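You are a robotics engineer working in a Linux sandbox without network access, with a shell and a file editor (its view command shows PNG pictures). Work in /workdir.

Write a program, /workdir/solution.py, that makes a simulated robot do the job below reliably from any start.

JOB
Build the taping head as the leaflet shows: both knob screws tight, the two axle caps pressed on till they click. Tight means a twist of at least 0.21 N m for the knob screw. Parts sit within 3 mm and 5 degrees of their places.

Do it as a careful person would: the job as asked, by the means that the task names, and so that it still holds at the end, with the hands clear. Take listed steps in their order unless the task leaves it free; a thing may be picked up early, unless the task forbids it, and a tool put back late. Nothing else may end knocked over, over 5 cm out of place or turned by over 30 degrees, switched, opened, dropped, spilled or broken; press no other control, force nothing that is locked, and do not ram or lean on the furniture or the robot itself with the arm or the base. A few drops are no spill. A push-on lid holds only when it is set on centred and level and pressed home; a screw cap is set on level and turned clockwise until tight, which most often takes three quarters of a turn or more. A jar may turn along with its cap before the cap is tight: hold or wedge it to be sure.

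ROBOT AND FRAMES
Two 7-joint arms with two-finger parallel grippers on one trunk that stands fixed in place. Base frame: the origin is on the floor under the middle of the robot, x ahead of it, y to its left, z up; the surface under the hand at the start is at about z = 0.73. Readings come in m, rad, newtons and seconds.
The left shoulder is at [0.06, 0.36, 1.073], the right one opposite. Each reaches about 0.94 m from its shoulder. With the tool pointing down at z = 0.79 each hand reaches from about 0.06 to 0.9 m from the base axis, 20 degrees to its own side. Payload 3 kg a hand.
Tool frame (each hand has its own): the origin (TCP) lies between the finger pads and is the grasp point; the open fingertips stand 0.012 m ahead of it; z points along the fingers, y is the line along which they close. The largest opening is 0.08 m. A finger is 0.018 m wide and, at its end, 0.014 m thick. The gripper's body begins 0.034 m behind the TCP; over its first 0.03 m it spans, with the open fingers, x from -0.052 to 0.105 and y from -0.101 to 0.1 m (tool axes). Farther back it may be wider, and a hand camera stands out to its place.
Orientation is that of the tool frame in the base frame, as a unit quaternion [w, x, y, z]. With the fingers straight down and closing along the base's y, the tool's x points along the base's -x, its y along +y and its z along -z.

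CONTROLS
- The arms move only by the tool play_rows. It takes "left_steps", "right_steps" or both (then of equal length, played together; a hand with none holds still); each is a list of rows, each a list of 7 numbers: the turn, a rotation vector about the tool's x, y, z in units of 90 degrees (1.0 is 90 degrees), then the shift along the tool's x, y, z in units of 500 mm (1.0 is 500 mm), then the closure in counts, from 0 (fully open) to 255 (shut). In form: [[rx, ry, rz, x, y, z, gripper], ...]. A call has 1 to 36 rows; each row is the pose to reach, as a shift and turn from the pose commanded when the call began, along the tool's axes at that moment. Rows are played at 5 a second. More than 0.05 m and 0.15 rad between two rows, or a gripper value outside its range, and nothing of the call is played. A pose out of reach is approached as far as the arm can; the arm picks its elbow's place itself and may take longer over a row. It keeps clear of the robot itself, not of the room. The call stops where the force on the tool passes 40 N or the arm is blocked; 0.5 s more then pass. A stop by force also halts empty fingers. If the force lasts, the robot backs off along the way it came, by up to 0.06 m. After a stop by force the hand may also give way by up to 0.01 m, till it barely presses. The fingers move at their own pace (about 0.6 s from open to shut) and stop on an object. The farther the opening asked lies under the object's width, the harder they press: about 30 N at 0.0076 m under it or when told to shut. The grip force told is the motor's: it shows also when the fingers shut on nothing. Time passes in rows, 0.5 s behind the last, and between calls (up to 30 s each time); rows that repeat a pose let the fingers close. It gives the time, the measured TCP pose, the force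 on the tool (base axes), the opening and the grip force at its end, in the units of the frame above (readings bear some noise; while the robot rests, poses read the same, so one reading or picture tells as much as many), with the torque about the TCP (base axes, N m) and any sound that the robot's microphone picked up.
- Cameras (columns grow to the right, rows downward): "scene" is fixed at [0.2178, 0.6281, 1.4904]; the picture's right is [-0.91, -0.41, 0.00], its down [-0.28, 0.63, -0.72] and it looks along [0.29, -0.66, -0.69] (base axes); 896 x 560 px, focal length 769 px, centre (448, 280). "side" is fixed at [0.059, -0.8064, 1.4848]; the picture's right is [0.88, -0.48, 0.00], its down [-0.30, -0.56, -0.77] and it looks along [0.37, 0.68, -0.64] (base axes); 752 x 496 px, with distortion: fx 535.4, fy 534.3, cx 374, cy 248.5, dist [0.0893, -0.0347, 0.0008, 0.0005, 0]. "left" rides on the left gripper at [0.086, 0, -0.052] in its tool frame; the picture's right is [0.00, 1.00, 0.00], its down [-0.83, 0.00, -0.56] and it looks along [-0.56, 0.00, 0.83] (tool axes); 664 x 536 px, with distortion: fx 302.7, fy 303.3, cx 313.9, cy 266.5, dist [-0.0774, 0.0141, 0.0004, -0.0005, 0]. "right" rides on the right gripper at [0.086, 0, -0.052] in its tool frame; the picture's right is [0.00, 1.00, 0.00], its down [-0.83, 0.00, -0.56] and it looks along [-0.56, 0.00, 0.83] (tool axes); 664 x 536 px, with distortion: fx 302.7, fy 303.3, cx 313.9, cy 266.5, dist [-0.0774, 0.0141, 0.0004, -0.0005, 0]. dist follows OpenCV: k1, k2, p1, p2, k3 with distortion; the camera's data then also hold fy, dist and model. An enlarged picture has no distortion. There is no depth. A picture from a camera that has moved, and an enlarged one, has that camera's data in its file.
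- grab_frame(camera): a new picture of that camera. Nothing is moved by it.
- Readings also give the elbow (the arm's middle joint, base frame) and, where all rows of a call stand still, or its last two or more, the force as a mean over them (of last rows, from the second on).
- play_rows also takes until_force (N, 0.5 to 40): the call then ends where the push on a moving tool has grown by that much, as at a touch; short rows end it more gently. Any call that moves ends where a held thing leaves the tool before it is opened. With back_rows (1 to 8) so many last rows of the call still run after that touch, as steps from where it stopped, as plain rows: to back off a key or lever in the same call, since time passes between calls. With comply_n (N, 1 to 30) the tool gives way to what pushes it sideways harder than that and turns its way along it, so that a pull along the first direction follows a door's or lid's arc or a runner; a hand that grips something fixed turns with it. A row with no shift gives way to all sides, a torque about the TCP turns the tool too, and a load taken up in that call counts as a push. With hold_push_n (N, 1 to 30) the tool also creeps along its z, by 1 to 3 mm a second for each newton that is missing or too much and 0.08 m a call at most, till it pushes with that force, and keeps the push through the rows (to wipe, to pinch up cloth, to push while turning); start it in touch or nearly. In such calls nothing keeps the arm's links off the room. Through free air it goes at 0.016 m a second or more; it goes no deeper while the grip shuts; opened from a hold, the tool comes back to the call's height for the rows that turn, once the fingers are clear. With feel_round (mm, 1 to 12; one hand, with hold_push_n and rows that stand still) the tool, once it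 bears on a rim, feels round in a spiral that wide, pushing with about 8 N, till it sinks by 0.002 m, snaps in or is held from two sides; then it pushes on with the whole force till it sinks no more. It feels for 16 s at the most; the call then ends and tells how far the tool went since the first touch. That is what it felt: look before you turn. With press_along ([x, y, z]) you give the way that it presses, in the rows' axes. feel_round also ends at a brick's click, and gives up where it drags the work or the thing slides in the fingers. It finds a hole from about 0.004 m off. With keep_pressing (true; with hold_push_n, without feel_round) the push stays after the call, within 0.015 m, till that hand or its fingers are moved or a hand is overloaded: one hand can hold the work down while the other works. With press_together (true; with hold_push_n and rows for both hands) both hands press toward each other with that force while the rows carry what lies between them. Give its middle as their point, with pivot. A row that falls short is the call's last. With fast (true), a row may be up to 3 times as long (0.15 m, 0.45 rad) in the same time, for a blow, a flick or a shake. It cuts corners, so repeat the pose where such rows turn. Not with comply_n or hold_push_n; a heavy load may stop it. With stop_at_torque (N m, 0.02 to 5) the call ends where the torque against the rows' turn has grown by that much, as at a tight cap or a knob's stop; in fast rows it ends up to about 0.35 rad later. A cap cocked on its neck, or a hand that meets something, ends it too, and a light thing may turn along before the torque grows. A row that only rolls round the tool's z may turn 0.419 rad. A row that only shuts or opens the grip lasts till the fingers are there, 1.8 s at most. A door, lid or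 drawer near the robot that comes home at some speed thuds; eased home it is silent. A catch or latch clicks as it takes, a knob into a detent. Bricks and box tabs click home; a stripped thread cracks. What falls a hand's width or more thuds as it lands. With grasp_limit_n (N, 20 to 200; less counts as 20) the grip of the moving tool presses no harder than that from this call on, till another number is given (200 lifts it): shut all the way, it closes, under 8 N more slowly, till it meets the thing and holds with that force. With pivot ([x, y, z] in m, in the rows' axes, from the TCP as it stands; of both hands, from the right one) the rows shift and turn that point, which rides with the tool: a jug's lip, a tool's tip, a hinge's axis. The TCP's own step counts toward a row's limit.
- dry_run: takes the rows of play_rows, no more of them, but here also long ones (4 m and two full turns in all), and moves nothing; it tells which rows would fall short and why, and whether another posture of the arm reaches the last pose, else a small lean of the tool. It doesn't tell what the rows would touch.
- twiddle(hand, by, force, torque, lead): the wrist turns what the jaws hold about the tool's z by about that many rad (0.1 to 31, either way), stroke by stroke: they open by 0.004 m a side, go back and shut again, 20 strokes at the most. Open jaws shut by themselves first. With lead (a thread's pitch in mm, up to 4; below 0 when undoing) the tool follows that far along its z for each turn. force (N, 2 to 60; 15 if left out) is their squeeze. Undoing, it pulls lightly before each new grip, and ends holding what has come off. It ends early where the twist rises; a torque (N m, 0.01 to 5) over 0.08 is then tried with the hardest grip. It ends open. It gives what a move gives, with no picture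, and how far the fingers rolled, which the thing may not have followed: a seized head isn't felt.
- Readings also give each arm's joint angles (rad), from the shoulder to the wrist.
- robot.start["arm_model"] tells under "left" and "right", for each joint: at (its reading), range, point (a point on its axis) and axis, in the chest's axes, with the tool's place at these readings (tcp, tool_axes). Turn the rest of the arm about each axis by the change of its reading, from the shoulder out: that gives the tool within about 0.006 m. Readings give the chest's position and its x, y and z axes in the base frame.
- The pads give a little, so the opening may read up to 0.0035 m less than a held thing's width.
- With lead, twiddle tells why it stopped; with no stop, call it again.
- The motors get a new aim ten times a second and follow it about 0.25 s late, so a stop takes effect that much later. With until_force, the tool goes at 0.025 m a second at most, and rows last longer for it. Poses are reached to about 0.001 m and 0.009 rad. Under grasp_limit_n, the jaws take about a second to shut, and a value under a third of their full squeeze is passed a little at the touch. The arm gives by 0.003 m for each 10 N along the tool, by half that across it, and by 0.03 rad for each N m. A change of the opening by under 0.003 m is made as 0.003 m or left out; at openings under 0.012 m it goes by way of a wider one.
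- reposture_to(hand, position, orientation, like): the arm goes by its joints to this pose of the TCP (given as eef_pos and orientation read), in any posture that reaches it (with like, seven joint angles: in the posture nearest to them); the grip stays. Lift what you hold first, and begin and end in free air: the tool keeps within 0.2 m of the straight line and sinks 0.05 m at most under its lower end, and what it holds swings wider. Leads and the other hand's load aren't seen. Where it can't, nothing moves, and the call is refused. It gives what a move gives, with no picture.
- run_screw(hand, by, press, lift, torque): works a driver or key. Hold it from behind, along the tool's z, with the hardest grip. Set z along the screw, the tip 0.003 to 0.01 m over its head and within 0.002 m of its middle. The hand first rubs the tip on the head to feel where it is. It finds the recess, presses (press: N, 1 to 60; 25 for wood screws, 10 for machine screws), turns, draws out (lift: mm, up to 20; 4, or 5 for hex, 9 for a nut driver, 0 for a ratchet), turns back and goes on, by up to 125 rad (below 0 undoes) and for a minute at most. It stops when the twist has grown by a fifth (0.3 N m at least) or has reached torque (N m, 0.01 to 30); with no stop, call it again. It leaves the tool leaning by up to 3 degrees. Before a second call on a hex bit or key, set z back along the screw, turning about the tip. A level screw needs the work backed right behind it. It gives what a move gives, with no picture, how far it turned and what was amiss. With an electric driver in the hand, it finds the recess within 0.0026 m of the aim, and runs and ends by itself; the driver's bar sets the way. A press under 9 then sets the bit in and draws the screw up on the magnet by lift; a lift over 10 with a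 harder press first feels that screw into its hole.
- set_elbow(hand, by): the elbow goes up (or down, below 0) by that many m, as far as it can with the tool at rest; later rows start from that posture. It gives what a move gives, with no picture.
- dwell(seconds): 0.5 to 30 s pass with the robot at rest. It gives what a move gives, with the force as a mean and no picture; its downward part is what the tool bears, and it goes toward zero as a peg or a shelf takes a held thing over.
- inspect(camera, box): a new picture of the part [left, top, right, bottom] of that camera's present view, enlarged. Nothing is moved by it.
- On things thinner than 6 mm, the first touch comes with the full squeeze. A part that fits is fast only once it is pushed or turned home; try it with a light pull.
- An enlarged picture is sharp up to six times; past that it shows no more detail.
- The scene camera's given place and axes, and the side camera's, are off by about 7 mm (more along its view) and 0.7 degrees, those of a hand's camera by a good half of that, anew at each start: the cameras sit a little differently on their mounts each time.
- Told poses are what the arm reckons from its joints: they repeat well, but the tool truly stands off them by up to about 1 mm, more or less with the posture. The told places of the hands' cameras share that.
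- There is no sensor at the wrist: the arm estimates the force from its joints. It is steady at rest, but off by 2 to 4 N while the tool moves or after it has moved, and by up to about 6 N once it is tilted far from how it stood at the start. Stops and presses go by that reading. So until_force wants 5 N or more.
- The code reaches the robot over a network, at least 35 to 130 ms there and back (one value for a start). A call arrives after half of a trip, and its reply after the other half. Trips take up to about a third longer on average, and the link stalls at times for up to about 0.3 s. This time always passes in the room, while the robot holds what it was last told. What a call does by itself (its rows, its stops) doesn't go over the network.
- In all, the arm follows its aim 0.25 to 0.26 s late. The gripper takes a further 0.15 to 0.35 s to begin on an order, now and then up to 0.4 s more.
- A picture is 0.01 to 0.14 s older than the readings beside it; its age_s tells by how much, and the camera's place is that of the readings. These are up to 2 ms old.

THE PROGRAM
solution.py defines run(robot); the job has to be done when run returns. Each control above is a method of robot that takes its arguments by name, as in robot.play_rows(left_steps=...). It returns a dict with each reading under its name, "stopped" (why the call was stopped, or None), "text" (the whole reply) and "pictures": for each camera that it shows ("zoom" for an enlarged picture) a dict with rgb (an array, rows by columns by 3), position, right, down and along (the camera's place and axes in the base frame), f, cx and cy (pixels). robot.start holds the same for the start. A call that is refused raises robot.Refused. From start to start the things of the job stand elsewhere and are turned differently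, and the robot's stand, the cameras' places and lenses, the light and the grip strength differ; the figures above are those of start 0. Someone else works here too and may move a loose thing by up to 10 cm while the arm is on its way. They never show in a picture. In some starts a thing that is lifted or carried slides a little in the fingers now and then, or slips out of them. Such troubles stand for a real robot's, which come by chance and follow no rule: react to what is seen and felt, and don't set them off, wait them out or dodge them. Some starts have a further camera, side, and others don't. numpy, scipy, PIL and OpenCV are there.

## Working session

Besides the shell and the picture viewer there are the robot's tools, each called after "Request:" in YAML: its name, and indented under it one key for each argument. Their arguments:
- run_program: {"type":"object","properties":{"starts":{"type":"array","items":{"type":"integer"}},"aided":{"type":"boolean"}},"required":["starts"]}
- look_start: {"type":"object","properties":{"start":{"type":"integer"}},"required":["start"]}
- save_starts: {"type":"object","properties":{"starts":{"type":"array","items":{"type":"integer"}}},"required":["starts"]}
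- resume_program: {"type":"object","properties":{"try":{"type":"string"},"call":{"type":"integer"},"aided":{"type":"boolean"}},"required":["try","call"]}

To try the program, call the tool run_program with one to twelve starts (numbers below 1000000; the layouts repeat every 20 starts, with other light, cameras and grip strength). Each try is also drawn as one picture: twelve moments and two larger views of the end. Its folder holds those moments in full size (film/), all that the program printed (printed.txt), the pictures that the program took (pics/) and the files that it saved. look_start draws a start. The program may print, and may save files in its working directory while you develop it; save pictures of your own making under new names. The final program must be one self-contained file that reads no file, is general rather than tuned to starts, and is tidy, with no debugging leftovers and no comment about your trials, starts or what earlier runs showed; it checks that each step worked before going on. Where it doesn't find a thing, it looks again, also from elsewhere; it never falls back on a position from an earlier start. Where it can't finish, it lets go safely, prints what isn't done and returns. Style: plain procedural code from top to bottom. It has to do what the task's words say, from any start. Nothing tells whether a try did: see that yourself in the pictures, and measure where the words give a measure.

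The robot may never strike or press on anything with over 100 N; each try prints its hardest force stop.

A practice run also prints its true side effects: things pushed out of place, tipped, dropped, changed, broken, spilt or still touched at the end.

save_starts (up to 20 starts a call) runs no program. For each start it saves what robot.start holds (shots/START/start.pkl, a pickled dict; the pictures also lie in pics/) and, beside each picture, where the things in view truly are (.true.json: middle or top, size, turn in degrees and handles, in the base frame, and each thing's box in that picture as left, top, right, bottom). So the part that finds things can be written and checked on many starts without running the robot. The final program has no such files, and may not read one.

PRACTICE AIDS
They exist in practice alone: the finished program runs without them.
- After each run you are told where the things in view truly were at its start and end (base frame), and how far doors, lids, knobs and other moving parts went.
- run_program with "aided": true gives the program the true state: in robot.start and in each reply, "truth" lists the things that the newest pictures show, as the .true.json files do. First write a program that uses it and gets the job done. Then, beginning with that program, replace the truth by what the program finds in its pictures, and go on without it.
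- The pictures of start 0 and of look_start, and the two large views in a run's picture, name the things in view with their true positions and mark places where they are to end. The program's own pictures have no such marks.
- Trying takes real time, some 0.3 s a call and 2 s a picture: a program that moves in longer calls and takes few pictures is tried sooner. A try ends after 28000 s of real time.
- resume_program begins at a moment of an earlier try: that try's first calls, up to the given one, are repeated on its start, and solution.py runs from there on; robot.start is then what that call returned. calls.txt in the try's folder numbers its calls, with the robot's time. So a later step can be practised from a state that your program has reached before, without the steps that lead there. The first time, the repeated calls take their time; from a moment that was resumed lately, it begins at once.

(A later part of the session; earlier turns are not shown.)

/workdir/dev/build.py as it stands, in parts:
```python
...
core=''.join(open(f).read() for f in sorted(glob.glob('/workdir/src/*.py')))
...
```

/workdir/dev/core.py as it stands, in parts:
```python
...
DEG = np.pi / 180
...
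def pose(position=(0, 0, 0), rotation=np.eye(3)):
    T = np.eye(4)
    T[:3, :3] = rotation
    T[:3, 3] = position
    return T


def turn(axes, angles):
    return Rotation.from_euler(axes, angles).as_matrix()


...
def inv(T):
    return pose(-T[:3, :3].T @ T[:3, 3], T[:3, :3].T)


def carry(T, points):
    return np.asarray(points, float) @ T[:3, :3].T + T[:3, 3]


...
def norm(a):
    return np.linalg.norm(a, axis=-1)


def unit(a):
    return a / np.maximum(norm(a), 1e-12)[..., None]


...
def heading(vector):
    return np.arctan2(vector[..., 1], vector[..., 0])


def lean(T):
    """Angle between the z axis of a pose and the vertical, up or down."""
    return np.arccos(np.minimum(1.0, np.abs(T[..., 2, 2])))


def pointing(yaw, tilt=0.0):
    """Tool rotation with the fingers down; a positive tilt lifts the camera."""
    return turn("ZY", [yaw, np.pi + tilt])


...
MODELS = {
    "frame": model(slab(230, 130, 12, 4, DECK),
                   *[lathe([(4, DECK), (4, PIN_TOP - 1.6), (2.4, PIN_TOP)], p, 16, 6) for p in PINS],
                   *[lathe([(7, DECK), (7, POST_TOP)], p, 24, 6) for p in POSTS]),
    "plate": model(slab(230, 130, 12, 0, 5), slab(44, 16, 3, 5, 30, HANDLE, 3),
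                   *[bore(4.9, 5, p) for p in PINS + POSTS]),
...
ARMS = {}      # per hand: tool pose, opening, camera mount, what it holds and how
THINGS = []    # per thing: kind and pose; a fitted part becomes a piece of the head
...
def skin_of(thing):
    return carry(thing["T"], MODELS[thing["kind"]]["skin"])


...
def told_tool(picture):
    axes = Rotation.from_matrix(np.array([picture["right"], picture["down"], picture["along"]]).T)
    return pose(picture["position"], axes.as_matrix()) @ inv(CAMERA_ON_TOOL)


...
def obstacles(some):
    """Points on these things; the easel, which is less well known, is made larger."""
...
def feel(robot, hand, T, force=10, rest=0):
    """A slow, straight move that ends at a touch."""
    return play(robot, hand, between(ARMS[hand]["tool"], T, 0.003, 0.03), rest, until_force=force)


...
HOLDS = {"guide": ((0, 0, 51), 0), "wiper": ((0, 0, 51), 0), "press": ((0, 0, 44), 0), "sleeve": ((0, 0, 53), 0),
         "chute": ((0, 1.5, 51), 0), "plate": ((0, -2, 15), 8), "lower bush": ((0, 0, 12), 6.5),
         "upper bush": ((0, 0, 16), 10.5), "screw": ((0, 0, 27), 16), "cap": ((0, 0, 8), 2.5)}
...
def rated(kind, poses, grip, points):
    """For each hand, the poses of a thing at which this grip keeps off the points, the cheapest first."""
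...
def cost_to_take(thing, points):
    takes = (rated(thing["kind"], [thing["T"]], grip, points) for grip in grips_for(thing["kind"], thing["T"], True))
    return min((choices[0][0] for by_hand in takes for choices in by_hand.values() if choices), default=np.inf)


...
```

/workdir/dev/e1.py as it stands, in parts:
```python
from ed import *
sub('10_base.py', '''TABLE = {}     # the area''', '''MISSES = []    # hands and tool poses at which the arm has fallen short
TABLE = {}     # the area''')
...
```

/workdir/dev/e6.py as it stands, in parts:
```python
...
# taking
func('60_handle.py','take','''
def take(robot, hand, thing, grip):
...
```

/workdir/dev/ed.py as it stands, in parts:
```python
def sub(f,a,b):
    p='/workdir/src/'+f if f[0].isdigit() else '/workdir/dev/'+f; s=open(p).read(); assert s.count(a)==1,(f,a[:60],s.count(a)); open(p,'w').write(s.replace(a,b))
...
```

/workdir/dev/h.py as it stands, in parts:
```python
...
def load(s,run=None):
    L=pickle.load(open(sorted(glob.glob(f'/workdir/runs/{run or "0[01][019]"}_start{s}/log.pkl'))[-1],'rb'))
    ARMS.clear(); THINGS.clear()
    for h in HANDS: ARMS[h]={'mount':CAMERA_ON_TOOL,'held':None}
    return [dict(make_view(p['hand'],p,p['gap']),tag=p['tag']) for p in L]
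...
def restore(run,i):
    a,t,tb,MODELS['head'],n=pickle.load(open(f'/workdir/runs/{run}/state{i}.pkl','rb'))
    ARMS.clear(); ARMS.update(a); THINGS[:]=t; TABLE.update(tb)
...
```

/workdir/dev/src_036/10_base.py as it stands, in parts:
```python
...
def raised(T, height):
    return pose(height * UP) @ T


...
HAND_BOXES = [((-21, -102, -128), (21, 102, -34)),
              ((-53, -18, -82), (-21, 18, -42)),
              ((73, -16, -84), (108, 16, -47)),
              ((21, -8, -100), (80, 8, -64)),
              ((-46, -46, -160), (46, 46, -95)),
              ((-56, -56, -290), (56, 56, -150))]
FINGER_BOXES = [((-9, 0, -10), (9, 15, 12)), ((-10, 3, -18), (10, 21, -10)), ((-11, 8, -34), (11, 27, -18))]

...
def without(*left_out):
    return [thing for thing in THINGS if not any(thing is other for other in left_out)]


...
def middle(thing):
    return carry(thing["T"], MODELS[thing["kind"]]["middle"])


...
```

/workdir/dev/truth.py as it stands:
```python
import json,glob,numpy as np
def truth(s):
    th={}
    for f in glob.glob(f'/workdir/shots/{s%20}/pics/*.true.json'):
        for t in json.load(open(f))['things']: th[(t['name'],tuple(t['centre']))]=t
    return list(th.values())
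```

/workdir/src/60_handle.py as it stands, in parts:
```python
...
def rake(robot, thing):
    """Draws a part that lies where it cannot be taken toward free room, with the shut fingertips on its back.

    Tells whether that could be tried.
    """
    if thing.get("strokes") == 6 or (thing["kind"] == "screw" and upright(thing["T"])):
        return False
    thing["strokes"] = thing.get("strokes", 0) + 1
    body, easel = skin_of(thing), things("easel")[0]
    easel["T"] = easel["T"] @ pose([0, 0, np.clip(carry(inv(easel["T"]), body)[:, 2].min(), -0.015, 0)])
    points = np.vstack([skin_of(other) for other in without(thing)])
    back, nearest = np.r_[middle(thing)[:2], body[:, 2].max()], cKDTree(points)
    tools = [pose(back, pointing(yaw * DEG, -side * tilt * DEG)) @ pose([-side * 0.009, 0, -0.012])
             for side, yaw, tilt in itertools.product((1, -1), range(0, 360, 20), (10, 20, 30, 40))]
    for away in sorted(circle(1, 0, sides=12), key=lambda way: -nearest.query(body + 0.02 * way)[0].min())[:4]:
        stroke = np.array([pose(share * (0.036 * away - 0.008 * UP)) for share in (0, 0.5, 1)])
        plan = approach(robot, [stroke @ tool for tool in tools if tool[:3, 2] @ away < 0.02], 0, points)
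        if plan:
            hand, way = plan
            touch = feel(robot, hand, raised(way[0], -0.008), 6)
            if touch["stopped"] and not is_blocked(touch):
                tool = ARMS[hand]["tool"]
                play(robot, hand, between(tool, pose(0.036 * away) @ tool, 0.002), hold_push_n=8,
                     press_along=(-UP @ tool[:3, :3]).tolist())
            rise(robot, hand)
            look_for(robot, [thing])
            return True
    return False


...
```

```bash
cd /workdir; grep -E "rake|approach|FORCED|truly|play_rows|next_move|grasp" runs/039_start161/log.txt | cut -c1-250 | sed -n '1,200p' | tail -48; ls runs/039_start161/film | tail -4
```

```text
[114 163s]      truly [([0.529, 0.179, 0.758], 0)]
[119 172s] < next_move = (press@[0.53  0.178 0.759], left, [0.5296 0.1781 0.7807]y-65t0.0, ([0.4318 0.0328 0.7492]y-269t0.1), head@[ 0.443 -0.011  0.78 ]) cpu0.3
[128 182s]   play_rows {'until_force': 10} |  | F [0.3, 0.4, 1.0] M [-0.05, 0.12, -0.06] gap 0.06 z 0.7803
[129 183s]  < grasp = True cpu0.0
[140 200s]  play_rows {'until_force': 10} |  | F [0.0, 0.5, -1.6] M [-0.18, 0.05, -0.03] gap 0.047 z 0.7998
[146 203s] < next_move = (upper bush@[0.368 0.15  0.739], left, [0.3681 0.1514 0.7539]y-122t10.0, ([0.4317 0.0325 0.7955]y-269t0.1), head@[ 0.443 -0.011  0.78 ]) cpu0.3
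[155 214s]   play_rows {'until_force': 10} |  | F [-0.3, 0.9, -0.2] M [-0.03, 0.06, -0.06] gap 0.042 z 0.7545
[156 215s]  < grasp = True cpu0.0
[162 228s] play_rows {'until_force': 10} |  | F [-1.6, 0.4, 2.0] M [-0.16, 0.07, 0.12] gap 0.0287 z 0.7716
[162 228s] FORCED DROP at foot upper bush
[176 254s]     truly [([0.431, 0.033, 0.752], 0), ([0.673, -0.215, 0.745], 89)]
[179 262s] FORCED gap to board 4.9 tilt 91
[181 262s] < next_move = (screw@[ 0.574 -0.202  0.74 ], right, [ 0.5769 -0.1935  0.7503]y72t0.0, ([0.6216 0.4572 0.7332]y0t65.5, [0.6237 0.4492 0.7332]y30t65.5, [0.6296 0.4434 0.7332]y60t65.5, [0.6375 0.4412 0.7332]y90t65.5, [0.6455 0.4434 0.7332]y-2
[190 277s]   play_rows {'until_force': 10} |  | F [-1.4, 0.3, 0.5] M [0.03, -0.19, -0.11] gap 0.04 z 0.7509
[191 278s]  < grasp = True cpu0.0
[200 292s]  play_rows {'until_force': 10} |  | F [-0.9, -0.6, 0.3] M [0.16, -0.07, 0.0] gap 0.0264 z 0.7509
[203 296s]  > rake  upper bush@[ 0.672 -0.216  0.745]
[208 306s]   approach ('right', '[ 0.679  -0.2163  0.7735]y0t10.0', 'z', array([ 0.17,  0.  , -0.98]), 'd', array([-0.036,  0.   ]))
[209 309s]   play_rows {'until_force': 6} |  | F [-1.6, -1.0, 0.6] M [0.02, -0.18, -0.01] gap 0.0 z 0.7665
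[219 324s]       truly [([0.431, 0.033, 0.752], 0), ([0.672, -0.214, 0.745], 90)]
[228 342s]  < rake = True cpu4.0
[228 342s]   > rake  upper bush@[ 0.672 -0.215  0.745]
[233 351s]    approach ('right', '[ 0.6786 -0.215   0.7729]y0t10.0', 'z', array([ 0.17,  0.  , -0.98]), 'd', array([-0.036,  0.   ]))
[234 354s]    play_rows {'until_force': 6} |  | F [-0.5, -1.0, 1.7] M [0.08, -0.24, 0.08] gap 0.0 z 0.7661
[244 369s]        truly [([0.431, 0.033, 0.752], 0), ([0.672, -0.214, 0.745], 91)]
[247 377s]   < rake = True cpu3.4
[247 377s]    > rake  upper bush@[ 0.672 -0.215  0.745]
[252 386s]     approach ('right', '[ 0.6786 -0.2152  0.7729]y0t10.0', 'z', array([ 0.17,  0.  , -0.98]), 'd', array([-0.036,  0.   ]))
[253 389s]     play_rows {'until_force': 6} |  | F [-0.9, -1.1, 1.2] M [0.19, -0.07, -0.12] gap 0.0 z 0.7664
[263 405s]         truly [([0.431, 0.033, 0.752], 0), ([0.672, -0.214, 0.745], 91)]
[266 413s]    < rake = True cpu3.5
[266 413s]     > rake  upper bush@[ 0.672 -0.215  0.744]
[271 422s]      approach ('right', '[ 0.6785 -0.2148  0.7727]y0t10.0', 'z', array([ 0.17,  0.  , -0.98]), 'd', array([-0.036,  0.   ]))
[272 425s]      play_rows {'until_force': 6} |  | F [-1.8, 0.2, 2.1] M [0.01, -0.29, -0.07] gap 0.0 z 0.7661
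[282 441s]          truly [([0.431, 0.033, 0.752], 0), ([0.672, -0.214, 0.745], 92)]
[285 449s]     < rake = True cpu3.5
[285 449s]      > rake  upper bush@[ 0.672 -0.215  0.745]
[290 458s]       approach ('right', '[ 0.6786 -0.2151  0.7733]y0t10.0', 'z', array([ 0.17,  0.  , -0.98]), 'd', array([-0.036,  0.   ]))
[291 460s]       play_rows {'until_force': 6} |  | F [-1.0, 0.4, 0.1] M [-0.02, -0.08, -0.04] gap 0.0 z 0.7668
[301 476s]           truly [([0.431, 0.033, 0.752], 0), ([0.672, -0.214, 0.745], 92)]
[304 484s]      < rake = True cpu3.3
[304 484s]       > rake  upper bush@[ 0.672 -0.215  0.745]
[309 493s]        approach ('right', '[ 0.6788 -0.2151  0.773 ]y0t10.0', 'z', array([ 0.17,  0.  , -0.98]), 'd', array([-0.036,  0.   ]))
[310 496s]        play_rows {'until_force': 6} |  | F [-1.1, -1.0, -0.2] M [0.04, -0.14, -0.07] gap 0.0 z 0.7662
[320 512s]            truly [([0.431, 0.033, 0.752], 0), ([0.672, -0.214, 0.745], 92)]
[323 520s]       < rake = True cpu3.5
[323 520s]        > rake  upper bush@[ 0.672 -0.215  0.744]
[323 520s]        < rake = False cpu0.0
08_271s.png
09_342s.png
10_428s.png
11_527s.png
```

View /workdir/runs/039_start161/film.png

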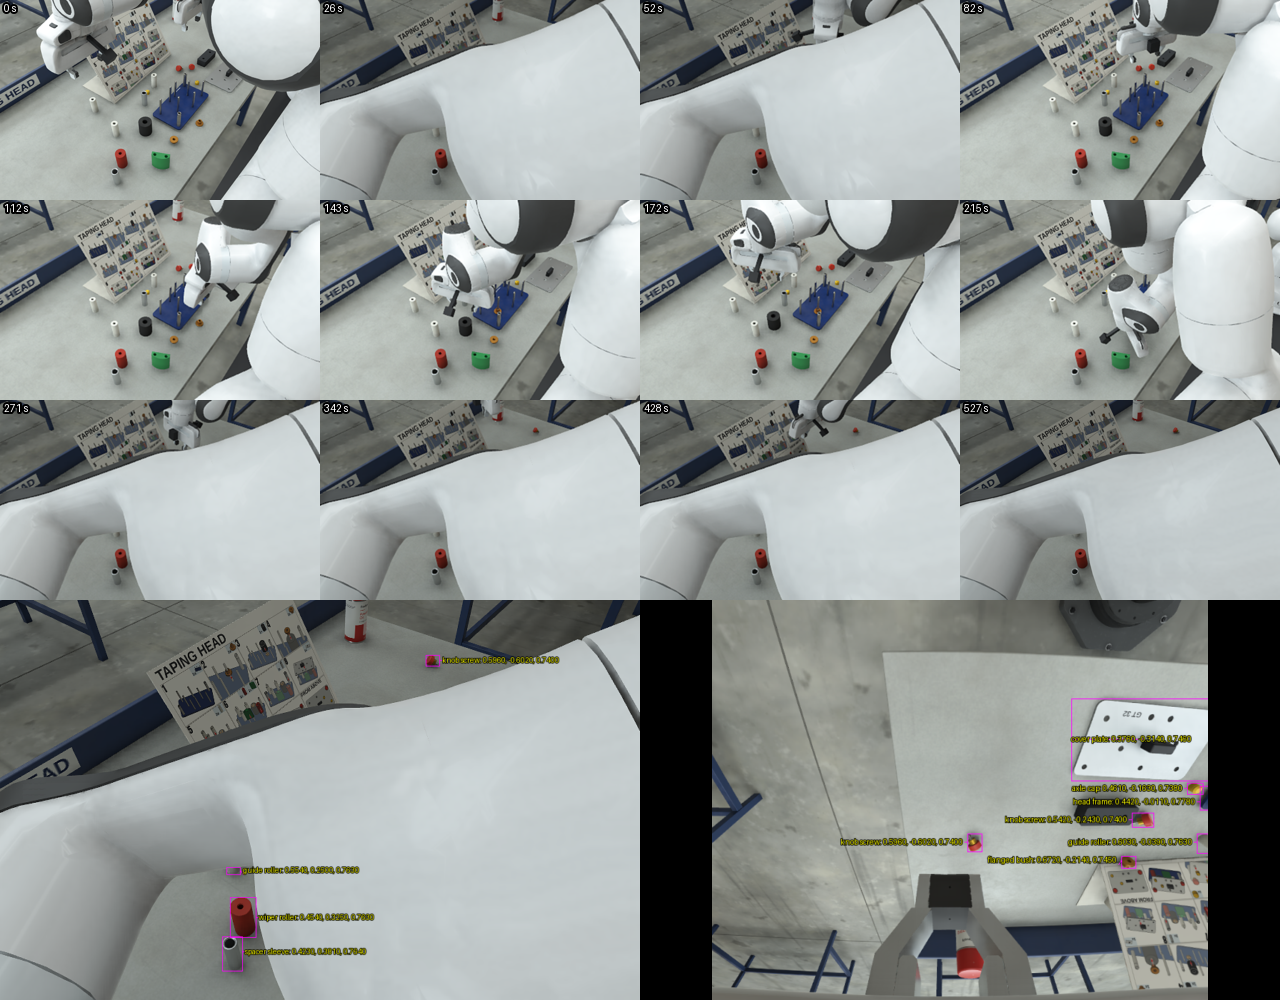

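```bash
cd /workdir/dev; cat > t47.py <<'EOF'
from h import *
for f in sorted(glob.glob('/workdir/runs/0*/leant*.pkl')):
    hand,A,T,MODELS['head'],q=pickle.load(open(f,'rb'))
    ARMS.clear(); ARMS.update(A); THINGS[:]=T
    arm=ARMS[hand]
    if 'roll' not in arm: continue
    axes = arm["tool"] @ pose([0, 0, -0.207], turn("z", arm["roll"]))
    end, aside = carry(axes, [0.088, 0, 0]), axes[:3, 1]
    print(f[-30:],hand,'q',np.array(q),'end',end,'elbow',arm['elbow'],'len',norm(end-arm['elbow']).round(3),'aside',aside)
    u=unit(arm['elbow']-end); w=np.cross(u,aside)
    for t in THINGS:
        if t is arm['held']: continue
        P=skin_of(t); d=P-end; s=np.clip(d@u,-0.02,0.39); r=norm(d-s[:,None]*u); i=r.argmin()
        if r[i]<0.14: print('    ',t['kind'],P[i],'r',r[i].round(3),'along',(d[i]@u).round(3),'aside',(d[i]@aside).round(3),'w',(d[i]@w).round(3), 'local',carry(inv(axes),P[i]))
EOF
python t47.py; cat /workdir/runs/039_start163/printed.txt | head; ls /workdir/runs/039_start163/film
```

```text
runs/039_start163/leant320.pkl left q [ 0.4    1.395 -0.009  0.771 -0.674  0.398 -2.194] end [0.697 0.094 0.901] elbow [0.36  0.234 1.047] len 0.393 aside [0.622 0.582 0.524]
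     head [0.697 0.038 0.825] r 0.086 along -0.048 aside -0.072 w 0.017 local [ 0.071 -0.072  0.058]
     wiper [0.592 0.11  0.795] r 0.138 along 0.056 aside -0.111 w 0.09 local [ 0.188 -0.111  0.013]
     chute [0.708 0.099 0.796] r 0.098 along -0.047 aside -0.045 w 0.078 local [ 0.126 -0.045  0.088]
     sleeve [0.726 0.163 0.797] r 0.123 along -0.039 aside 0.004 w 0.121 local [0.17  0.004 0.098]
runs/039_start163/leant385.pkl left q [ 0.429  1.34  -0.031  0.867 -0.6    0.438 -2.18 ] end [0.687 0.083 0.903] elbow [0.358 0.226 1.065] len 0.393 aside [0.64  0.603 0.477]
     head [0.697 0.038 0.825] r 0.08 along -0.057 aside -0.058 w 0.026 local [ 0.072 -0.058  0.068]
     wiper [0.592 0.107 0.795] r 0.139 along 0.043 aside -0.098 w 0.102 local [ 0.19  -0.098  0.034]
     chute [0.699 0.097 0.796] r 0.101 along -0.05 aside -0.035 w 0.087 local [ 0.128 -0.035  0.095]
     sleeve [0.726 0.163 0.797] r 0.132 along -0.047 aside 0.022 w 0.127 local [0.167 0.022 0.111]
runs/039_start163/leant386.pkl left q [ 0.429  1.34  -0.031  0.867 -0.6    0.438 -2.18 ] end [0.687 0.083 0.903] elbow [0.358 0.226 1.065] len 0.393 aside [0.64  0.603 0.477]
     head [0.697 0.038 0.825] r 0.08 along -0.057 aside -0.059 w 0.026 local [ 0.072 -0.059  0.068]
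     wiper [0.592 0.107 0.795] r 0.139 along 0.043 aside -0.098 w 0.102 local [ 0.19  -0.098  0.034]
     chute [0.699 0.097 0.796] r 0.101 along -0.05 aside -0.035 w 0.087 local [ 0.128 -0.035  0.095]
     sleeve [0.726 0.163 0.797] r 0.132 along -0.047 aside 0.022 w 0.127 local [0.167 0.022 0.111]
runs/039_start163/leant387.pkl left q [ 0.412  1.07   0.012  1.082 -0.604  0.497 -2.217] end [0.685 0.082 1.012] elbow [0.35  0.232 1.153] len 0.393 aside [0.623 0.63  0.464]
00_0s.png
01_50s.png
02_115s.png
03_200s.png
04_321s.png
05_504s.png
06_768s.png
07_949s.png
08_1171s.png
09_1449s.png
10_1798s.png
11_2181s.png
```

```bash
cd /workdir; grep -l "leant" runs/*/log.txt | tr '\n' ' '; echo; for f in $(grep -l "leant" runs/0[0-3]*/log.txt | grep -v 039_); do echo "== $f"; grep -n -B6 -m1 "leant" $f | grep -E "leant|line_up|next_move|approach|take " | cut -c1-250; done | head -70
```

```text
runs/016_start44/log.txt runs/017_start41/log.txt runs/025_start115/log.txt runs/034_start144/log.txt runs/037_start160/log.txt runs/037_start161/log.txt runs/037_start163/log.txt runs/039_start163/log.txt 
== runs/016_start44/log.txt
101-[159 229s] > take  left press@[0.651 0.128 0.759] [-0.   -0.    0.05]y0t0.0
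106-[170 245s] < take = True cpu0.2
107:[172 254s] play_rows {'until_force': 10} | the left wrist leant on something, up to 22 N | F [-3.6, 1.9, -0.5] M [-0.17, -0.31, 0.14] gap 0.0468 z 0.8155
== runs/017_start41/log.txt
346-[495 710s]  < line_up = [ 0.5162 -0.3098  0.7487]y-20t0.1 cpu0.2
348:[496 712s]  play_rows {'until_force': 10} | the left forearm leant on something, up to 14 N | F [1.5, 0.7, -0.2] M [-0.1, 0.54, -0.41] gap 0.0264 z 0.7801
== runs/025_start115/log.txt
646-[987 1513s] > take  right screw@[ 0.696 -0.363  0.74 ] [-0.0021 -0.      0.0326]y1t20.1
649-[990 1516s] < take = False cpu0.0
650-[992 1516s] < next_move = (screw@[ 0.696 -0.363  0.74 ], right, [ 0.7051 -0.3539  0.7485]y45t45.0, ([ 0.4649 -0.3216  0.748 ]y-270t0.0, [ 0.4648 -0.2576  0.7479]y-270t0.0), block@[ 0.465 -0.29   0.745]) cpu0.0
651-[992 1516s] > take  right screw@[ 0.696 -0.363  0.74 ] [-0.0021 -0.      0.0326]y1t20.1
652:[995 1519s]  play_rows {} | the right forearm leant on something, up to 54 N / hardest press of base, trunk or arm so far: 52 N / stopped in row 5 (right hand): the arm was blocked (forearm on something outside); the commanded pose is now the mea
== runs/034_start144/log.txt
480-[706 1158s] < take = True cpu0.1
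486:[715 1168s]   play_rows {} | the right forearm leant on something, up to 41 N / hardest press of base, trunk or arm so far: 40 N / stopped in row 2 (right hand): the arm was blocked (forearm on something outside); the commanded pose is now the me
== runs/037_start160/log.txt
669-[906 1503s] < take = True cpu0.2
673:[912 1511s]   play_rows {} | the right forearm leant on something, up to 13 N / stopped in row 6 (right hand): the arm was blocked; the commanded pose is now the measured one | F [0.1, 1.5, -2.1] M [-0.12, -0.31, -0.03] gap 0.0268 z 0.8158
== runs/037_start161/log.txt
440-[633 936s]  < line_up = [ 0.5157 -0.3088  0.7485]y-20t0.0 cpu0.4
442:[634 938s]  play_rows {'until_force': 10} | the left forearm leant on something, up to 15 N | F [-1.5, 1.6, 2.2] M [-0.07, 0.15, -0.02] gap 0.0264 z 0.7791
== runs/037_start163/log.txt
84:[130 206s]   play_rows {'until_force': 6} | the left forearm leant on something, up to 23 N / stopped in row 20 (left hand): the arm was blocked (forearm on something outside); the commanded pose is now the measured one | F [1.2, -1.7, 0.2] M [0.1
```

```bash
cd /workdir; sed -n '428,443p' runs/037_start161/log.txt | cut -c1-260; sed -n '660,674p' runs/037_start160/log.txt | cut -c1-260;  sed -n '478,487p' runs/034_start144/log.txt | cut -c1-260; sed -n '80,85p' runs/037_start163/log.txt | cut -c1-260; ls runs/037_start161/pics | awk -F_ '$1>620 && $1<640' | tr '\n' ' '; sed -n '630,636p' runs/037_start161/calls.txt | cut -c1-200
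```

```text
[613 908s] > take  left screw@[ 0.574 -0.202  0.74 ] [-0.0055  0.      0.0295]y-180t65.5
[618 916s]  fit measure_thing screw share 0.99 n111 d[0.7 0.2 0. ] r[ 0.7 -0.4  2.2]
[620 918s]  fit measure_thing screw share 1.00 n87 d[ 0.4 -0.   0.1] r[-0.  -0.2  0. ]
[622 922s]   play_rows {'until_force': 10} |  | F [0.4, 1.2, -0.3] M [-0.09, 0.17, -0.14] gap 0.0391 z 0.7497
[623 923s]  < grasp = True cpu0.0
[624 927s] < take = True cpu0.2
[624 927s] > put  left block@[ 0.514 -0.341  0.745] ([-0.032  0.     0.018]y0t0.0, [0.032 0.    0.018]y0t0.0)
[628 932s]   fit grip screw share 1.00 n72 d[ 1.1 -1.   1.8] r[-0.1 -0.2 -0.2] TRUE d[-1.  -0.3 -1.4] tilt 2 vs 0.1
[629 932s]   fit measure_thing block share 0.66 n24 d[1.5 0.7 0.2] r[-0.  -0.   0.2]
[629 932s]     MULTI 0.66 d[1.5 0.7 0.2]
[631 935s]   fit grip screw share 1.00 n71 d[ 0.2  0.  -0. ] r[ 0. -0.  0.] TRUE d[-0.3  0.2 -1.2] tilt 2 vs 0.1
[632 935s]   fit measure_thing block share 1.00 n71 d[ 0.1 -0.2  0.5] r[-0.  -0.  -0.1]
[633 936s]  < line_up = [ 0.5157 -0.3088  0.7485]y-20t0.0 cpu0.4
[633 936s]  residual [-0.3 -0.2 15.7]
[634 938s]  play_rows {'until_force': 10} | the left forearm leant on something, up to 15 N | F [-1.5, 1.6, 2.2] M [-0.07, 0.15, -0.02] gap 0.0264 z 0.7791
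[634 938s]  lowered True [-1.4 -1.6  2.1]
[893 1488s]   < confirmed = (screw@[ 0.407 -0.651  0.744]) cpu0.1
[893 1488s]  < look_for = None cpu2.7
[893 1488s] < leave = None cpu2.7
[895 1488s] < next_move = (screw@[ 0.407 -0.651  0.744], right, [ 0.3951 -0.6508  0.749 ]y0t25.0, ([ 0.5659 -0.4223  0.7482]y-270t0.0, [ 0.5654 -0.3583  0.7482]y-270t0.0), block@[ 0.566 -0.39   0.745]) cpu0.1
[895 1488s] > take  right screw@[ 0.407 -0.651  0.744] [-0.0054 -0.0001  0.0296]y-179t64.8
[900 1492s]  fit measure_thing screw share 1.00 n121 d[ 0.5 -0.2 -0.1] r[0.8 0.4 0.1]
[902 1494s]  fit measure_thing screw share 0.98 n87 d[0.3 0.2 0.3] r[ 0.3 -0.1 -0.3]
[904 1498s]   play_rows {'until_force': 10} |  | F [0.2, 1.2, 0.0] M [-0.05, -0.02, -0.08] gap 0.0399 z 0.7506
[905 1500s]  < grasp = True cpu0.0
[906 1503s] < take = True cpu0.2
[906 1503s] > put  right block@[ 0.566 -0.39   0.745] ([-0.032  0.     0.018]y0t0.0, [0.032 0.    0.018]y0t0.0)
[910 1509s]   fit grip screw share 1.00 n74 d[ 0.5 -0.   0.6] r[-0.  -0.1  0. ] TRUE d[ 0.   0.3 -0.7] tilt 1 vs 0.4
[911 1509s]   fit measure_thing block share 0.99 n73 d[-1.  -0.4 -0.1] r[ 0.   0.  -0.2]
[912 1511s]   play_rows {} | the right forearm leant on something, up to 13 N / stopped in row 6 (right hand): the arm was blocked; the commanded pose is now the measured one | F [0.1, 1.5, -2.1] M [-0.12, -0.31, -0.03] gap 0.0268 z 0.8158
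[913 1511s]   fit grip screw share 1.00 n74 d[ 0.  -0.2  0.1] r[-0. -0. -0.] TRUE d[-0.1  0.5 -1.2] tilt 0 vs 0.1
[704 1153s]   play_rows {'until_force': 10} |  | F [-2.8, 2.0, 0.3] M [-0.31, -0.22, -0.07] gap 0.0394 z 0.7514
[705 1154s]  < grasp = True cpu0.0
[706 1158s] < take = True cpu0.1
[706 1158s] > put  right block@[ 0.567 -0.39   0.746] ([-0.032 -0.     0.018]y0t0.0, [0.032 0.    0.018]y0t0.0)
[710 1164s]   fit grip screw share 0.99 n72 d[0.5 0.3 0.5] r[ 0.  -0.1  0. ] TRUE d[-0.6  2.4 -0.4] tilt 3 vs 0.1
[711 1164s]   fit measure_thing block share 1.00 n50 d[ 0.3  1.6 -0.3] r[ 0.  -0.   0.1]
[713 1167s]   fit grip screw share 1.00 n71 d[ 0.  -0.1 -0.2] r[-0.  0. -0.] TRUE d[-1.1  2.5 -0.4] tilt 3 vs 0.1
[714 1167s]   fit measure_thing block share 1.00 n74 d[-0.4 -0.1 -0.2] r[ 0. -0. -0.]
[715 1168s]   play_rows {} | the right forearm leant on something, up to 41 N / hardest press of base, trunk or arm so far: 40 N / stopped in row 2 (right hand): the arm was blocked (forearm on something outside); the commanded pose is now the measured one | F
[715 1168s]  < line_up = None cpu0.1
 [[ 0.766  -0.      0.6428  0.8318]
  [-0.     -1.     -0.      0.0194]
  [ 0.6428  0.     -0.766   0.7605]
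  [ 0.      0.      0.      1.    ]]]) cpu0.1
[130 206s]   play_rows {'until_force': 6} | the left forearm leant on something, up to 23 N / stopped in row 20 (left hand): the arm was blocked (forearm on something outside); the commanded pose is now the measured one | F [1.2, -1.7, 0.2] M [0.1, 0.05, 0.13]
[131 208s]   play_rows {'hold_push_n': 8, 'press_along': [-0.6488340982960984, -0.0007774923116945719, 0.7609295029068025]} | the left forearm leant on something, up to 26 N / stopped in row 4 (left hand): the arm was blocked; the commanded pose is now the mea
623_right.json 623_right.png 627_zoom.json 627_zoom.png 632_zoom.json 632_zoom.png 634_zoom.json 634_zoom.png 639_right.json 639_right.png 630 934.7 s play_rows
631 934.8 s inspect
632 935.0 s inspect
633 936.4 s play_rows
634 938.4 s play_rows
635 939.6 s play_rows
636 942.8 s play_rows
```

```bash
cd /workdir/dev; sed -n 1,45p ../src/20_vision.py; cat > t48.py <<'EOF'
from h import *
for run,call,dz in (('037_start161',632,0.7791),('037_start160',911,0.8158),('034_start144',714,None),('017_start41',494,0.7801)):
    fs=sorted(glob.glob(f'/workdir/runs/{run}/pics/*zoom.json'),key=lambda f:abs(int(os.path.basename(f).split('_')[0])-call))
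    for f in fs[:3]:
        p=json.load(open(f)); C=pose(p['position'],np.array([p['right'],p['down'],p['along']]).T)
        print(f[-30:],np.array(p['position']),np.array(p['along']))
EOF
python t48.py
```

```text
# ---------------------------------------------------------------- pictures

CAMERA_ON_TOOL = pose([0.0864, 0, -0.0528], turn("YZ", [-34.216 * DEG, np.pi / 2]))


def told_tool(picture):
    axes = Rotation.from_matrix(np.array([picture["right"], picture["down"], picture["along"]]).T)
    return pose(picture["position"], axes.as_matrix()) @ inv(CAMERA_ON_TOOL)


def intrinsics(picture):
    return np.array([[picture["f"], 0, picture["cx"] - 0.5],
                     [0, picture.get("fy", picture["f"]), picture["cy"] - 0.5], [0, 0, 1]])


def make_view(hand, picture, opening):
    K, image = intrinsics(picture), picture["rgb"]
    if picture.get("dist") is not None:
        image = cv2.undistort(image, K, np.asarray(picture["dist"], float))
    image = cv2.GaussianBlur(image.astype(np.float32), (0, 0), 0.8)
    grain = np.median(norm(image[::4, 2::4] - image[::4, :-2:4])) / 2
    return {"hand": hand, "image": image, "K": K, "tool": told_tool(picture), "opening": opening,
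            "faint": max(2.5, 2.5 * grain)}


def camera(view):
    return view["tool"] @ ARMS[view["hand"]]["mount"]


def project(view, points):
    x = carry(inv(camera(view)), points) @ view["K"].T
    return x[..., :2] / np.maximum(x[..., 2:], 1e-3)


def zoom_box(hand, points, margin):
    """Box of the hand camera's picture that holds these points with a margin round them."""
    arm = ARMS[hand]
    x = carry(inv(arm["tool"] @ arm["mount"]), points)
    x[:, 2] = np.maximum(x[:, 2], 0.03)
    x[:, :2] = np.clip(x[:, :2], -1.3 * x[:, 2:], 1.3 * x[:, 2:])
    uv = cv2.projectPoints(x, np.zeros(3), np.zeros(3), arm["K"], arm["dist"])[0][:, 0]
    size = arm["size"]
    low, high = np.clip(uv.min(0), 0, size), np.clip(uv.max(0), 0, size)
37_start161/pics/632_zoom.json [ 0.446 -0.113  0.923] [-0.017  0.81  -0.587]
37_start161/pics/634_zoom.json [ 0.445 -0.112  0.903] [-0.017  0.81  -0.587]
37_start161/pics/627_zoom.json [ 0.438 -0.097  1.033] [ 0.027  0.561 -0.827]
37_start160/pics/919_zoom.json [ 0.6   -0.323  1.032] [ 0.321  0.463 -0.826]
37_start160/pics/926_zoom.json [ 0.55  -0.279  0.885] [ 0.833  0.224 -0.506]
37_start160/pics/928_zoom.json [ 0.549 -0.275  0.801] [ 0.834  0.195 -0.516]
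34_start144/pics/713_zoom.json [ 0.586 -0.409  1.033] [ 0.385  0.407 -0.828]
34_start144/pics/720_zoom.json [ 0.733 -0.4    0.887] [-0.733  0.446 -0.513]
34_start144/pics/722_zoom.json [ 0.733 -0.4    0.801] [-0.74   0.434 -0.513]
017_start41/pics/497_zoom.json [ 0.376 -0.229  0.925] [-0.015 -0.563 -0.826]
017_start41/pics/491_zoom.json [ 0.445 -0.096  0.934] [-0.009  0.56  -0.828]
017_start41/pics/499_zoom.json [ 0.379 -0.227  0.835] [-0.018 -0.56  -0.828]
```

```bash
cd /workdir/dev; cat > t48.py <<'EOF'
from h import *
for run,lo,hi,dz,step in (('037_start161',632,650,0.7791,None),('037_start160',911,935,0.8158,None),('034_start144',714,735,None,None),('017_start41',494,515,0.7801,None)):
    L=open(f'/workdir/runs/{run}/log.txt').read().split('\n')
    k=[i for i,l in enumerate(L) if 'leant' in l][0]
    st=[int(l.split('step ')[1].split()[0]) for l in L[:k] if '===== step' in l][-1]
    z=float(L[k].split(' z ')[-1]) if ' z ' in L[k] else None
    tools=[]
    for f in glob.glob(f'/workdir/runs/{run}/pics/*zoom.json'):
        n=int(os.path.basename(f).split('_')[0])
        if lo<=n<=hi:
            T=told_tool(json.load(open(f)))
            if lean(T)>55*DEG: tools.append((n,T))
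    tools.sort(key=lambda x:x[0]); T=tools[min(3,len(tools)-1)][1].copy(); T[2,3]=z
    a,t,tb,MODELS['head'],n=pickle.load(open(f'/workdir/runs/{run}/state{st}.pkl','rb')); THINGS[:]=t
    print(run,'step',st,'tool',T[:3,3],'x',T[:3,0],'z',T[:3,2], 'table under grip', carry(T,[[-0.105,0,-0.115],[-0.105,0,-0.155]])[:,2])
    for th in THINGS:
        P=carry(inv(T),skin_of(th)); d=norm(np.maximum(np.maximum(np.array([-.106,-.03,-.155])-P,P-np.array([-.04,.03,-.112])),0)); i=d.argmin()
        if d[i]<0.06: print('    ',th['kind'],d[i].round(3),P[i])
EOF
python t48.py
```

```text
Traceback (most recent call last):
  File "/workdir/dev/t48.py", line 13, in <module>
    tools.sort(key=lambda x:x[0]); T=tools[min(3,len(tools)-1)][1].copy(); T[2,3]=z
                                     ~~~~~^^^^^^^^^^^^^^^^^^^^^
IndexError: list index out of range
```

```bash
cd /workdir/dev; cat > t49.py <<'EOF'
from h import *
for run,lo,hi in (('037_start161',625,650),('037_start160',905,935),('034_start144',708,735),('017_start41',488,510)):
    out=[]
    for f in glob.glob(f'/workdir/runs/{run}/pics/*zoom.json'):
        n=int(os.path.basename(f).split('_')[0])
        if lo<=n<=hi:
            T=told_tool(json.load(open(f))); out.append((n,T))
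    print(run)
    for n,T in sorted(out,key=lambda x:x[0]): print('  ',n,T[:3,3],round(lean(T)/DEG),'x',T[:3,0])
EOF
python t49.py
```

```text
037_start161
   627 [ 0.442 -0.011  0.98 ] 0 x [-0.046 -0.999  0.   ]
   632 [ 0.444 -0.013  0.903] 20 x [ 0.016 -0.94  -0.34 ]
   634 [ 0.443 -0.013  0.882] 20 x [ 0.016 -0.94  -0.34 ]
   640 [ 0.373 -0.313  0.874] 20 x [ 0.035  0.939 -0.342]
   642 [ 0.374 -0.313  0.785] 20 x [ 0.035  0.939 -0.342]
037_start160
   919 [ 0.649 -0.252  0.98 ] 0 x [-0.569 -0.822 -0.001]
   926 [ 0.647 -0.253  0.874] 25 x [-0.873 -0.234 -0.428]
   928 [ 0.646 -0.252  0.79 ] 25 x [-0.884 -0.21  -0.418]
034_start144
   713 [ 0.645 -0.346  0.98 ] 0 x [-0.689 -0.725  0.003]
   720 [ 0.647 -0.348  0.875] 25 x [ 0.779 -0.464 -0.421]
   722 [ 0.646 -0.349  0.79 ] 25 x [ 0.782 -0.459 -0.421]
   730 [ 0.509 -0.587  0.882] 55 x [-0.496 -0.292  0.818]
   732 [ 0.509 -0.587  0.763] 55 x [-0.494 -0.29   0.819]
017_start41
   488 [ 0.442 -0.013  0.9  ] 0 x [ 0.019 -1.     0.003]
   491 [ 0.444 -0.01   0.881] 0 x [ 0.019 -1.     0.003]
   497 [ 0.374 -0.316  0.873] 0 x [ 0.032  0.999 -0.001]
   499 [ 0.375 -0.313  0.782] 0 x [0.037 0.999 0.002]
   508 [ 0.442 -0.01   0.882] 0 x [ 0.022 -1.     0.001]
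   510 [ 0.444 -0.01   0.856] 0 x [ 0.022 -1.    -0.007]
```

```bash
cd /workdir/dev; grep -B16 -m1 leant ../runs/017_start41/log.txt | grep -E "take  " | cut -c1-200; cat > t48.py <<'EOF'
from h import *
for run,goal,yaws,g,z in (('037_start161',[0.5157,-0.3088,0.7485],[-20],([-0.0055,0,0.0295],-180,65.5),0.7791),
   ('037_start160',[0.5659,-0.4223,0.7482],range(0,360,10),([-0.0054,0,0.0296],-179,64.8),0.8158),
   ('037_start160',[0.5654,-0.3583,0.7482],range(0,360,10),([-0.0054,0,0.0296],-179,64.8),0.8158)):
    L=open(f'/workdir/runs/{run}/log.txt').read().split('\n')
    k=[i for i,l in enumerate(L) if 'leant' in l][0]
    st=[int(l.split('step ')[1].split()[0]) for l in L[:k] if '===== step' in l][-1]
    a,t,tb,MODELS['head'],n=pickle.load(open(f'/workdir/runs/{run}/state{st}.pkl','rb')); THINGS[:]=t; ARMS.update(a)
    grip=pose(g[0],pointing(g[1]*DEG,g[2]*DEG))
    if len(yaws)>1:
        r=rated('screw',[pose(goal)],grip,obstacles([x for x in THINGS if x['kind']!='screw']))['right']
        print([(round(c,1),round(heading(T[:3,0])/DEG)) for c,T in r[:4]])
        yaws=[round(heading(T[:3,0])/DEG) for c,T in r[:2]]
    for y in yaws:
        T=pose(goal,turn('z',y*DEG))@grip; T[2,3]=z
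        print(run,'step',st,'tool',T[:3,3],'x',T[:3,0],'z',T[:3,2], 'grip z', carry(T,[[-0.105,0,-0.115],[-0.105,0,-0.155]])[:,2])
        for th in THINGS:
            P=carry(inv(T),skin_of(th)); d=norm(np.maximum(np.maximum(np.array([-.106,-.03,-.155])-P,P-np.array([-.04,.03,-.112])),0)); i=d.argmin()
            if d[i]<0.06: print('    ',th['kind'],d[i].round(3),P[i])
EOF
python t48.py
```

```text
[475 682s] > take  left screw@[ 0.575 -0.201  0.741] [-0.0055 -0.      0.0295]y-180t65.5
037_start161 step 11 tool [ 0.511 -0.307  0.779] x [ 0.39  -0.142  0.91 ] z [ 0.855 -0.311 -0.415] grip z [0.731 0.748]
[(np.float64(5.8), -40), (np.float64(5.8), 140), (np.float64(5.9), -30), (np.float64(6.1), 150)]
037_start160 step 12 tool [ 0.562 -0.419  0.816] x [ 0.331 -0.268  0.905] z [ 0.703 -0.569 -0.426] grip z [0.77  0.787]
037_start160 step 12 tool [ 0.57  -0.426  0.816] x [-0.331  0.268  0.905] z [-0.703  0.569 -0.426] grip z [0.77  0.787]
[(np.float64(5.5), -110), (np.float64(5.5), -100), (np.float64(5.6), -90), (np.float64(5.6), -80)]
037_start160 step 12 tool [ 0.567 -0.353  0.816] x [-0.139 -0.403  0.905] z [-0.295 -0.856 -0.426] grip z [0.77  0.787]
037_start160 step 12 tool [ 0.566 -0.353  0.816] x [-0.067 -0.421  0.905] z [-0.142 -0.894 -0.426] grip z [0.77  0.787]
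     cap 0.049 [-0.133  0.071 -0.111]
```

```bash
cd /workdir; sed -n '487,503p' runs/034_start144/log.txt | cut -c1-230; grep -h "> take" runs/03[0-9]_start*/log.txt | sed -E 's/.*take +(left|right) ([a-z ]+)@.*t([0-9.]+)$/\2 \3/' | awk '{t=$NF; $NF=""; if (t>46) print $0, int(t/5)*5}' | sort | uniq -c
```

```text
[715 1168s]  < line_up = None cpu0.1
[719 1170s]   fit grip screw share 1.00 n71 d[ 0.1 -0.1 -0.2] r[-0.  0. -0.] TRUE d[-0.5  2.1 -0.7] tilt 3 vs 0.4
[720 1170s]   fit measure_thing block share 1.00 n58 d[0.2 0.4 0.1] r[ 0. -0.  0.]
[721 1173s]   play_rows {} | the right forearm leant on something, up to 31 N / hardest press of base, trunk or arm so far: 40 N / stopped in row 7 (right hand): the arm was blocked (forearm on something outside); the commanded po
[722 1173s]   fit grip screw share 1.00 n71 d[ 0.2 -0.1 -0.3] r[-0.  0. -0.] TRUE d[-0.3  2.9 -0. ] tilt 2 vs 0.3
[723 1173s]   fit measure_thing block share 1.00 n74 d[-0.3 -0.2 -0.1] r[ 0. -0. -0.]
[724 1174s]   play_rows {} | the right forearm leant on something, up to 40 N / hardest press of base, trunk or arm so far: 40 N / stopped in row 2 (right hand): the arm was blocked (forearm on something outside); the commanded po
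[724 1174s]  < line_up = None cpu0.1
[728 1176s]   fit grip screw share 1.00 n71 d[0.2 0.6 0.3] r[ 0.  -0.   0.1] TRUE d[-1.5  2.  -0.1] tilt 3 vs 0.1
[729 1176s]   fit measure_thing block share 1.00 n55 d[ 0.3 -0.1  0.1] r[-0. -0.  0.]
[731 1179s]   fit grip screw share 1.00 n70 d[0.1 0.3 0.1] r[ 0. -0.  0.] TRUE d[-0.8  2.4  0.3] tilt 3 vs 0.3
[732 1179s]   fit measure_thing block share 1.00 n74 d[-0.4 -0.2 -0. ] r[ 0. -0. -0.]
[733 1180s]   play_rows {} | the right forearm leant on something, up to 41 N / hardest press of base, trunk or arm so far: 41 N / stopped in row 2 (right hand): the arm was blocked (forearm on something outside); the commanded po
[733 1180s]  < line_up = None cpu0.1
[733 1180s] < put = None cpu0.5
[733 1180s] > set_aside  right
[733 1180s]  > put  right block@[ 0.567 -0.388  0.746] ([-0.032  0.     0.018]y0t0.0, [0.032 0.    0.018]y0t0.0)
     36 [0 0s] >  0
      4 cap  45
      4 cap  50
      3 cap  55
      3 cap  60
      1 cap  65
      1 cap  75
      2 cap  85
      1 chute  50
      1 chute  60
      2 chute  65
      3 chute  70
      1 chute  85
      3 guide  60
      7 guide  65
      3 guide  70
      7 guide  75
      3 guide  85
      1 lower bush  80
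      1 lower bush  85
      1 press  60
      4 press  70
      8 screw  45
     10 screw  50
      6 screw  60
     21 screw  65
      1 screw  70
      3 screw  80
      2 screw  85
      4 sleeve  50
      1 sleeve  65
      2 sleeve  70
      4 sleeve  75
      1 sleeve  80
      3 sleeve  85
      1 upper bush  45
      1 wiper  60
      1 wiper  65
      1 wiper  75
      1 wiper  85
```

```bash
cd /workdir/dev; cat ed.py | head -20; sed -n 45,100p ../src/20_vision.py
```

```text
def sub(f,a,b):
    p='/workdir/src/'+f if f[0].isdigit() else '/workdir/dev/'+f; s=open(p).read(); assert s.count(a)==1,(f,a[:60],s.count(a)); open(p,'w').write(s.replace(a,b))
def func(f,name,new):
    p='/workdir/src/'+f; s=open(p).read(); i=s.index(f'def {name}('); j=s.find('\n\n\n',i)
    j=len(s)-1 if j<0 else j
    open(p,'w').write(s[:i]+new.strip('\n')+s[j:] if new else s[:i-3]+s[j:])
    low, high = np.clip(uv.min(0), 0, size), np.clip(uv.max(0), 0, size)
    extent = high - low + 2 * margin * arm["K"][0, 0] / x[:, 2].mean()
    half = size / 2 * np.clip((extent / size).max(), 1 / 6, 1)
    centre = np.clip((low + high) / 2, half, size - half)
    return [int(v) for v in (*(centre - half), *(centre + half))]


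def look(robot, hand, points=None, margin=0.012):
    """A picture from the hand's camera, enlarged on the points if any are given."""
    arm = ARMS[hand]
    if points is None:
        picture = robot.grab_frame(camera=hand)["pictures"][hand]
    else:
        picture = robot.inspect(camera=hand, box=zoom_box(hand, points, margin))["pictures"]["zoom"]
    view = make_view(hand, picture, arm["opening"])
    arm["trim"] = inv(arm["told"]) @ view["tool"]
    arm["tool"] = view["tool"]
    follow()
    if arm["held"]:
        view["load"] = arm["held"], dict(arm["held"])
    return view


# ------------------------------------------------------------ edge fitting

def behind(points, eye, bodies, slack=0.3 * MM):
    """Which points are hidden from the eye by one of the convex bodies."""
    hidden = np.zeros(len(points), bool)
    for planes in bodies:
        a = points @ planes[:, :3].T - planes[:, 3] + slack
        b = planes[:, :3] @ eye - planes[:, 3] + slack
        t = a / np.where(a == b, 1e-12, a - b)
        enters = np.where((a > 0) & (b <= 0), t, 0).max(1)
        leaves = np.where((a <= 0) & (b > 0), t, 1).min(1)
        hidden |= (enters < leaves) & ~((a > 0) & (b > 0)).any(1)
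    return hidden


def covered(points, view, others):
    """Which points the fingers or other things hide, or the picture leaves out."""
    eye = camera(view)[:3, 3]
    uv = project(view, points)
    hidden = ((uv < 6) | (uv > np.array(view["image"].shape[1::-1]) - 7)).any(1)
    boxes = [np.c_[np.vstack([-np.eye(3), np.eye(3)]), np.r_[-low, high]]
             for low, high in hand_boxes(view["opening"])[:7]]
    back = inv(view["tool"])
    hidden |= behind(carry(back, points), carry(back, eye), boxes, -0.5 * MM)
    rays = unit(points - eye)
    held, as_held = view.get("load", (None, None))
    for thing in (as_held if other is held else other for other in others):
        shape, back = MODELS[thing["kind"]], inv(thing["T"])
        near = np.nonzero(~hidden & (norm(np.cross(rays, middle(thing) - eye)) < shape["radius"]))[0]
        if len(near):
            hidden[near] = behind(carry(back, points[near]), carry(back, eye), shape["planes"], -0.2 * MM)
    return hidden
```

```bash
cd /workdir/dev; cp -r ../src src_039; cat > e60.py <<'EOF'
from ed import *
sub('10_base.py',"""              ((-46, -46, -160), (46, 46, -95)),
""","""              ((-46, -46, -160), (46, 46, -95)),
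              ((-106, -28, -156), (-46, 28, -112)),
""")
sub('60_handle.py',"""    back, nearest = np.r_[middle(thing)[:2], body[:, 2].max()], cKDTree(points)
""","""    back, nearest = body[body[:, 2] > body[:, 2].max() - 0.002].mean(0), cKDTree(points)
""")
sub('60_handle.py',"touch = feel(robot, hand, raised(way[0], -0.008), 6)","touch = feel(robot, hand, raised(way[0], -0.011), 6)")
EOF
python e60.py; python build.py w.py 'MAX_CALLS=1700'; cat > t50.py <<'EOF'
from h import *
# how the extra box changes the cheapest take of each part in natural layouts
full=list(core.HAND_BOXES); old=[b for b in full if b[0][0]!=-106]
seen=set()
for run in sorted(glob.glob('/workdir/runs/03[0-9]_start*/state0.pkl')):
    r=run.split('/')[-2]; lay=int(r.split('start')[1])%20
    if lay in seen: continue
    seen.add(lay); restore(r,0); out=[]
    for t in THINGS:
        if t['kind'] not in HOLDS: continue
        c=[]
        for B in (old,full):
            core.HAND_BOXES[:]=B
            c.append(cost_to_take(t,obstacles(without(t))))
        if c[1]>c[0]+0.2: out.append((t['kind'],round(c[0],1),round(c[1],1)))
    print(lay,r,out,flush=True)
EOF
timeout 550 python t50.py
```

```text
16 034_start136 []
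17 034_start137 []
18 034_start138 []
19 034_start139 [('chute', np.float64(0.4), np.float64(6.7))]
0 034_start140 []
1 034_start141 []
3 034_start143 []
4 034_start144 []
6 034_start146 []
10 034_start150 [('screw', np.float64(0.8), np.float64(1.5))]
5 035_start145 []
7 035_start147 []
8 035_start148 []
9 035_start149 []
11 035_start151 []
12 035_start152 []
13 035_start153 []
2 037_start162 []
```

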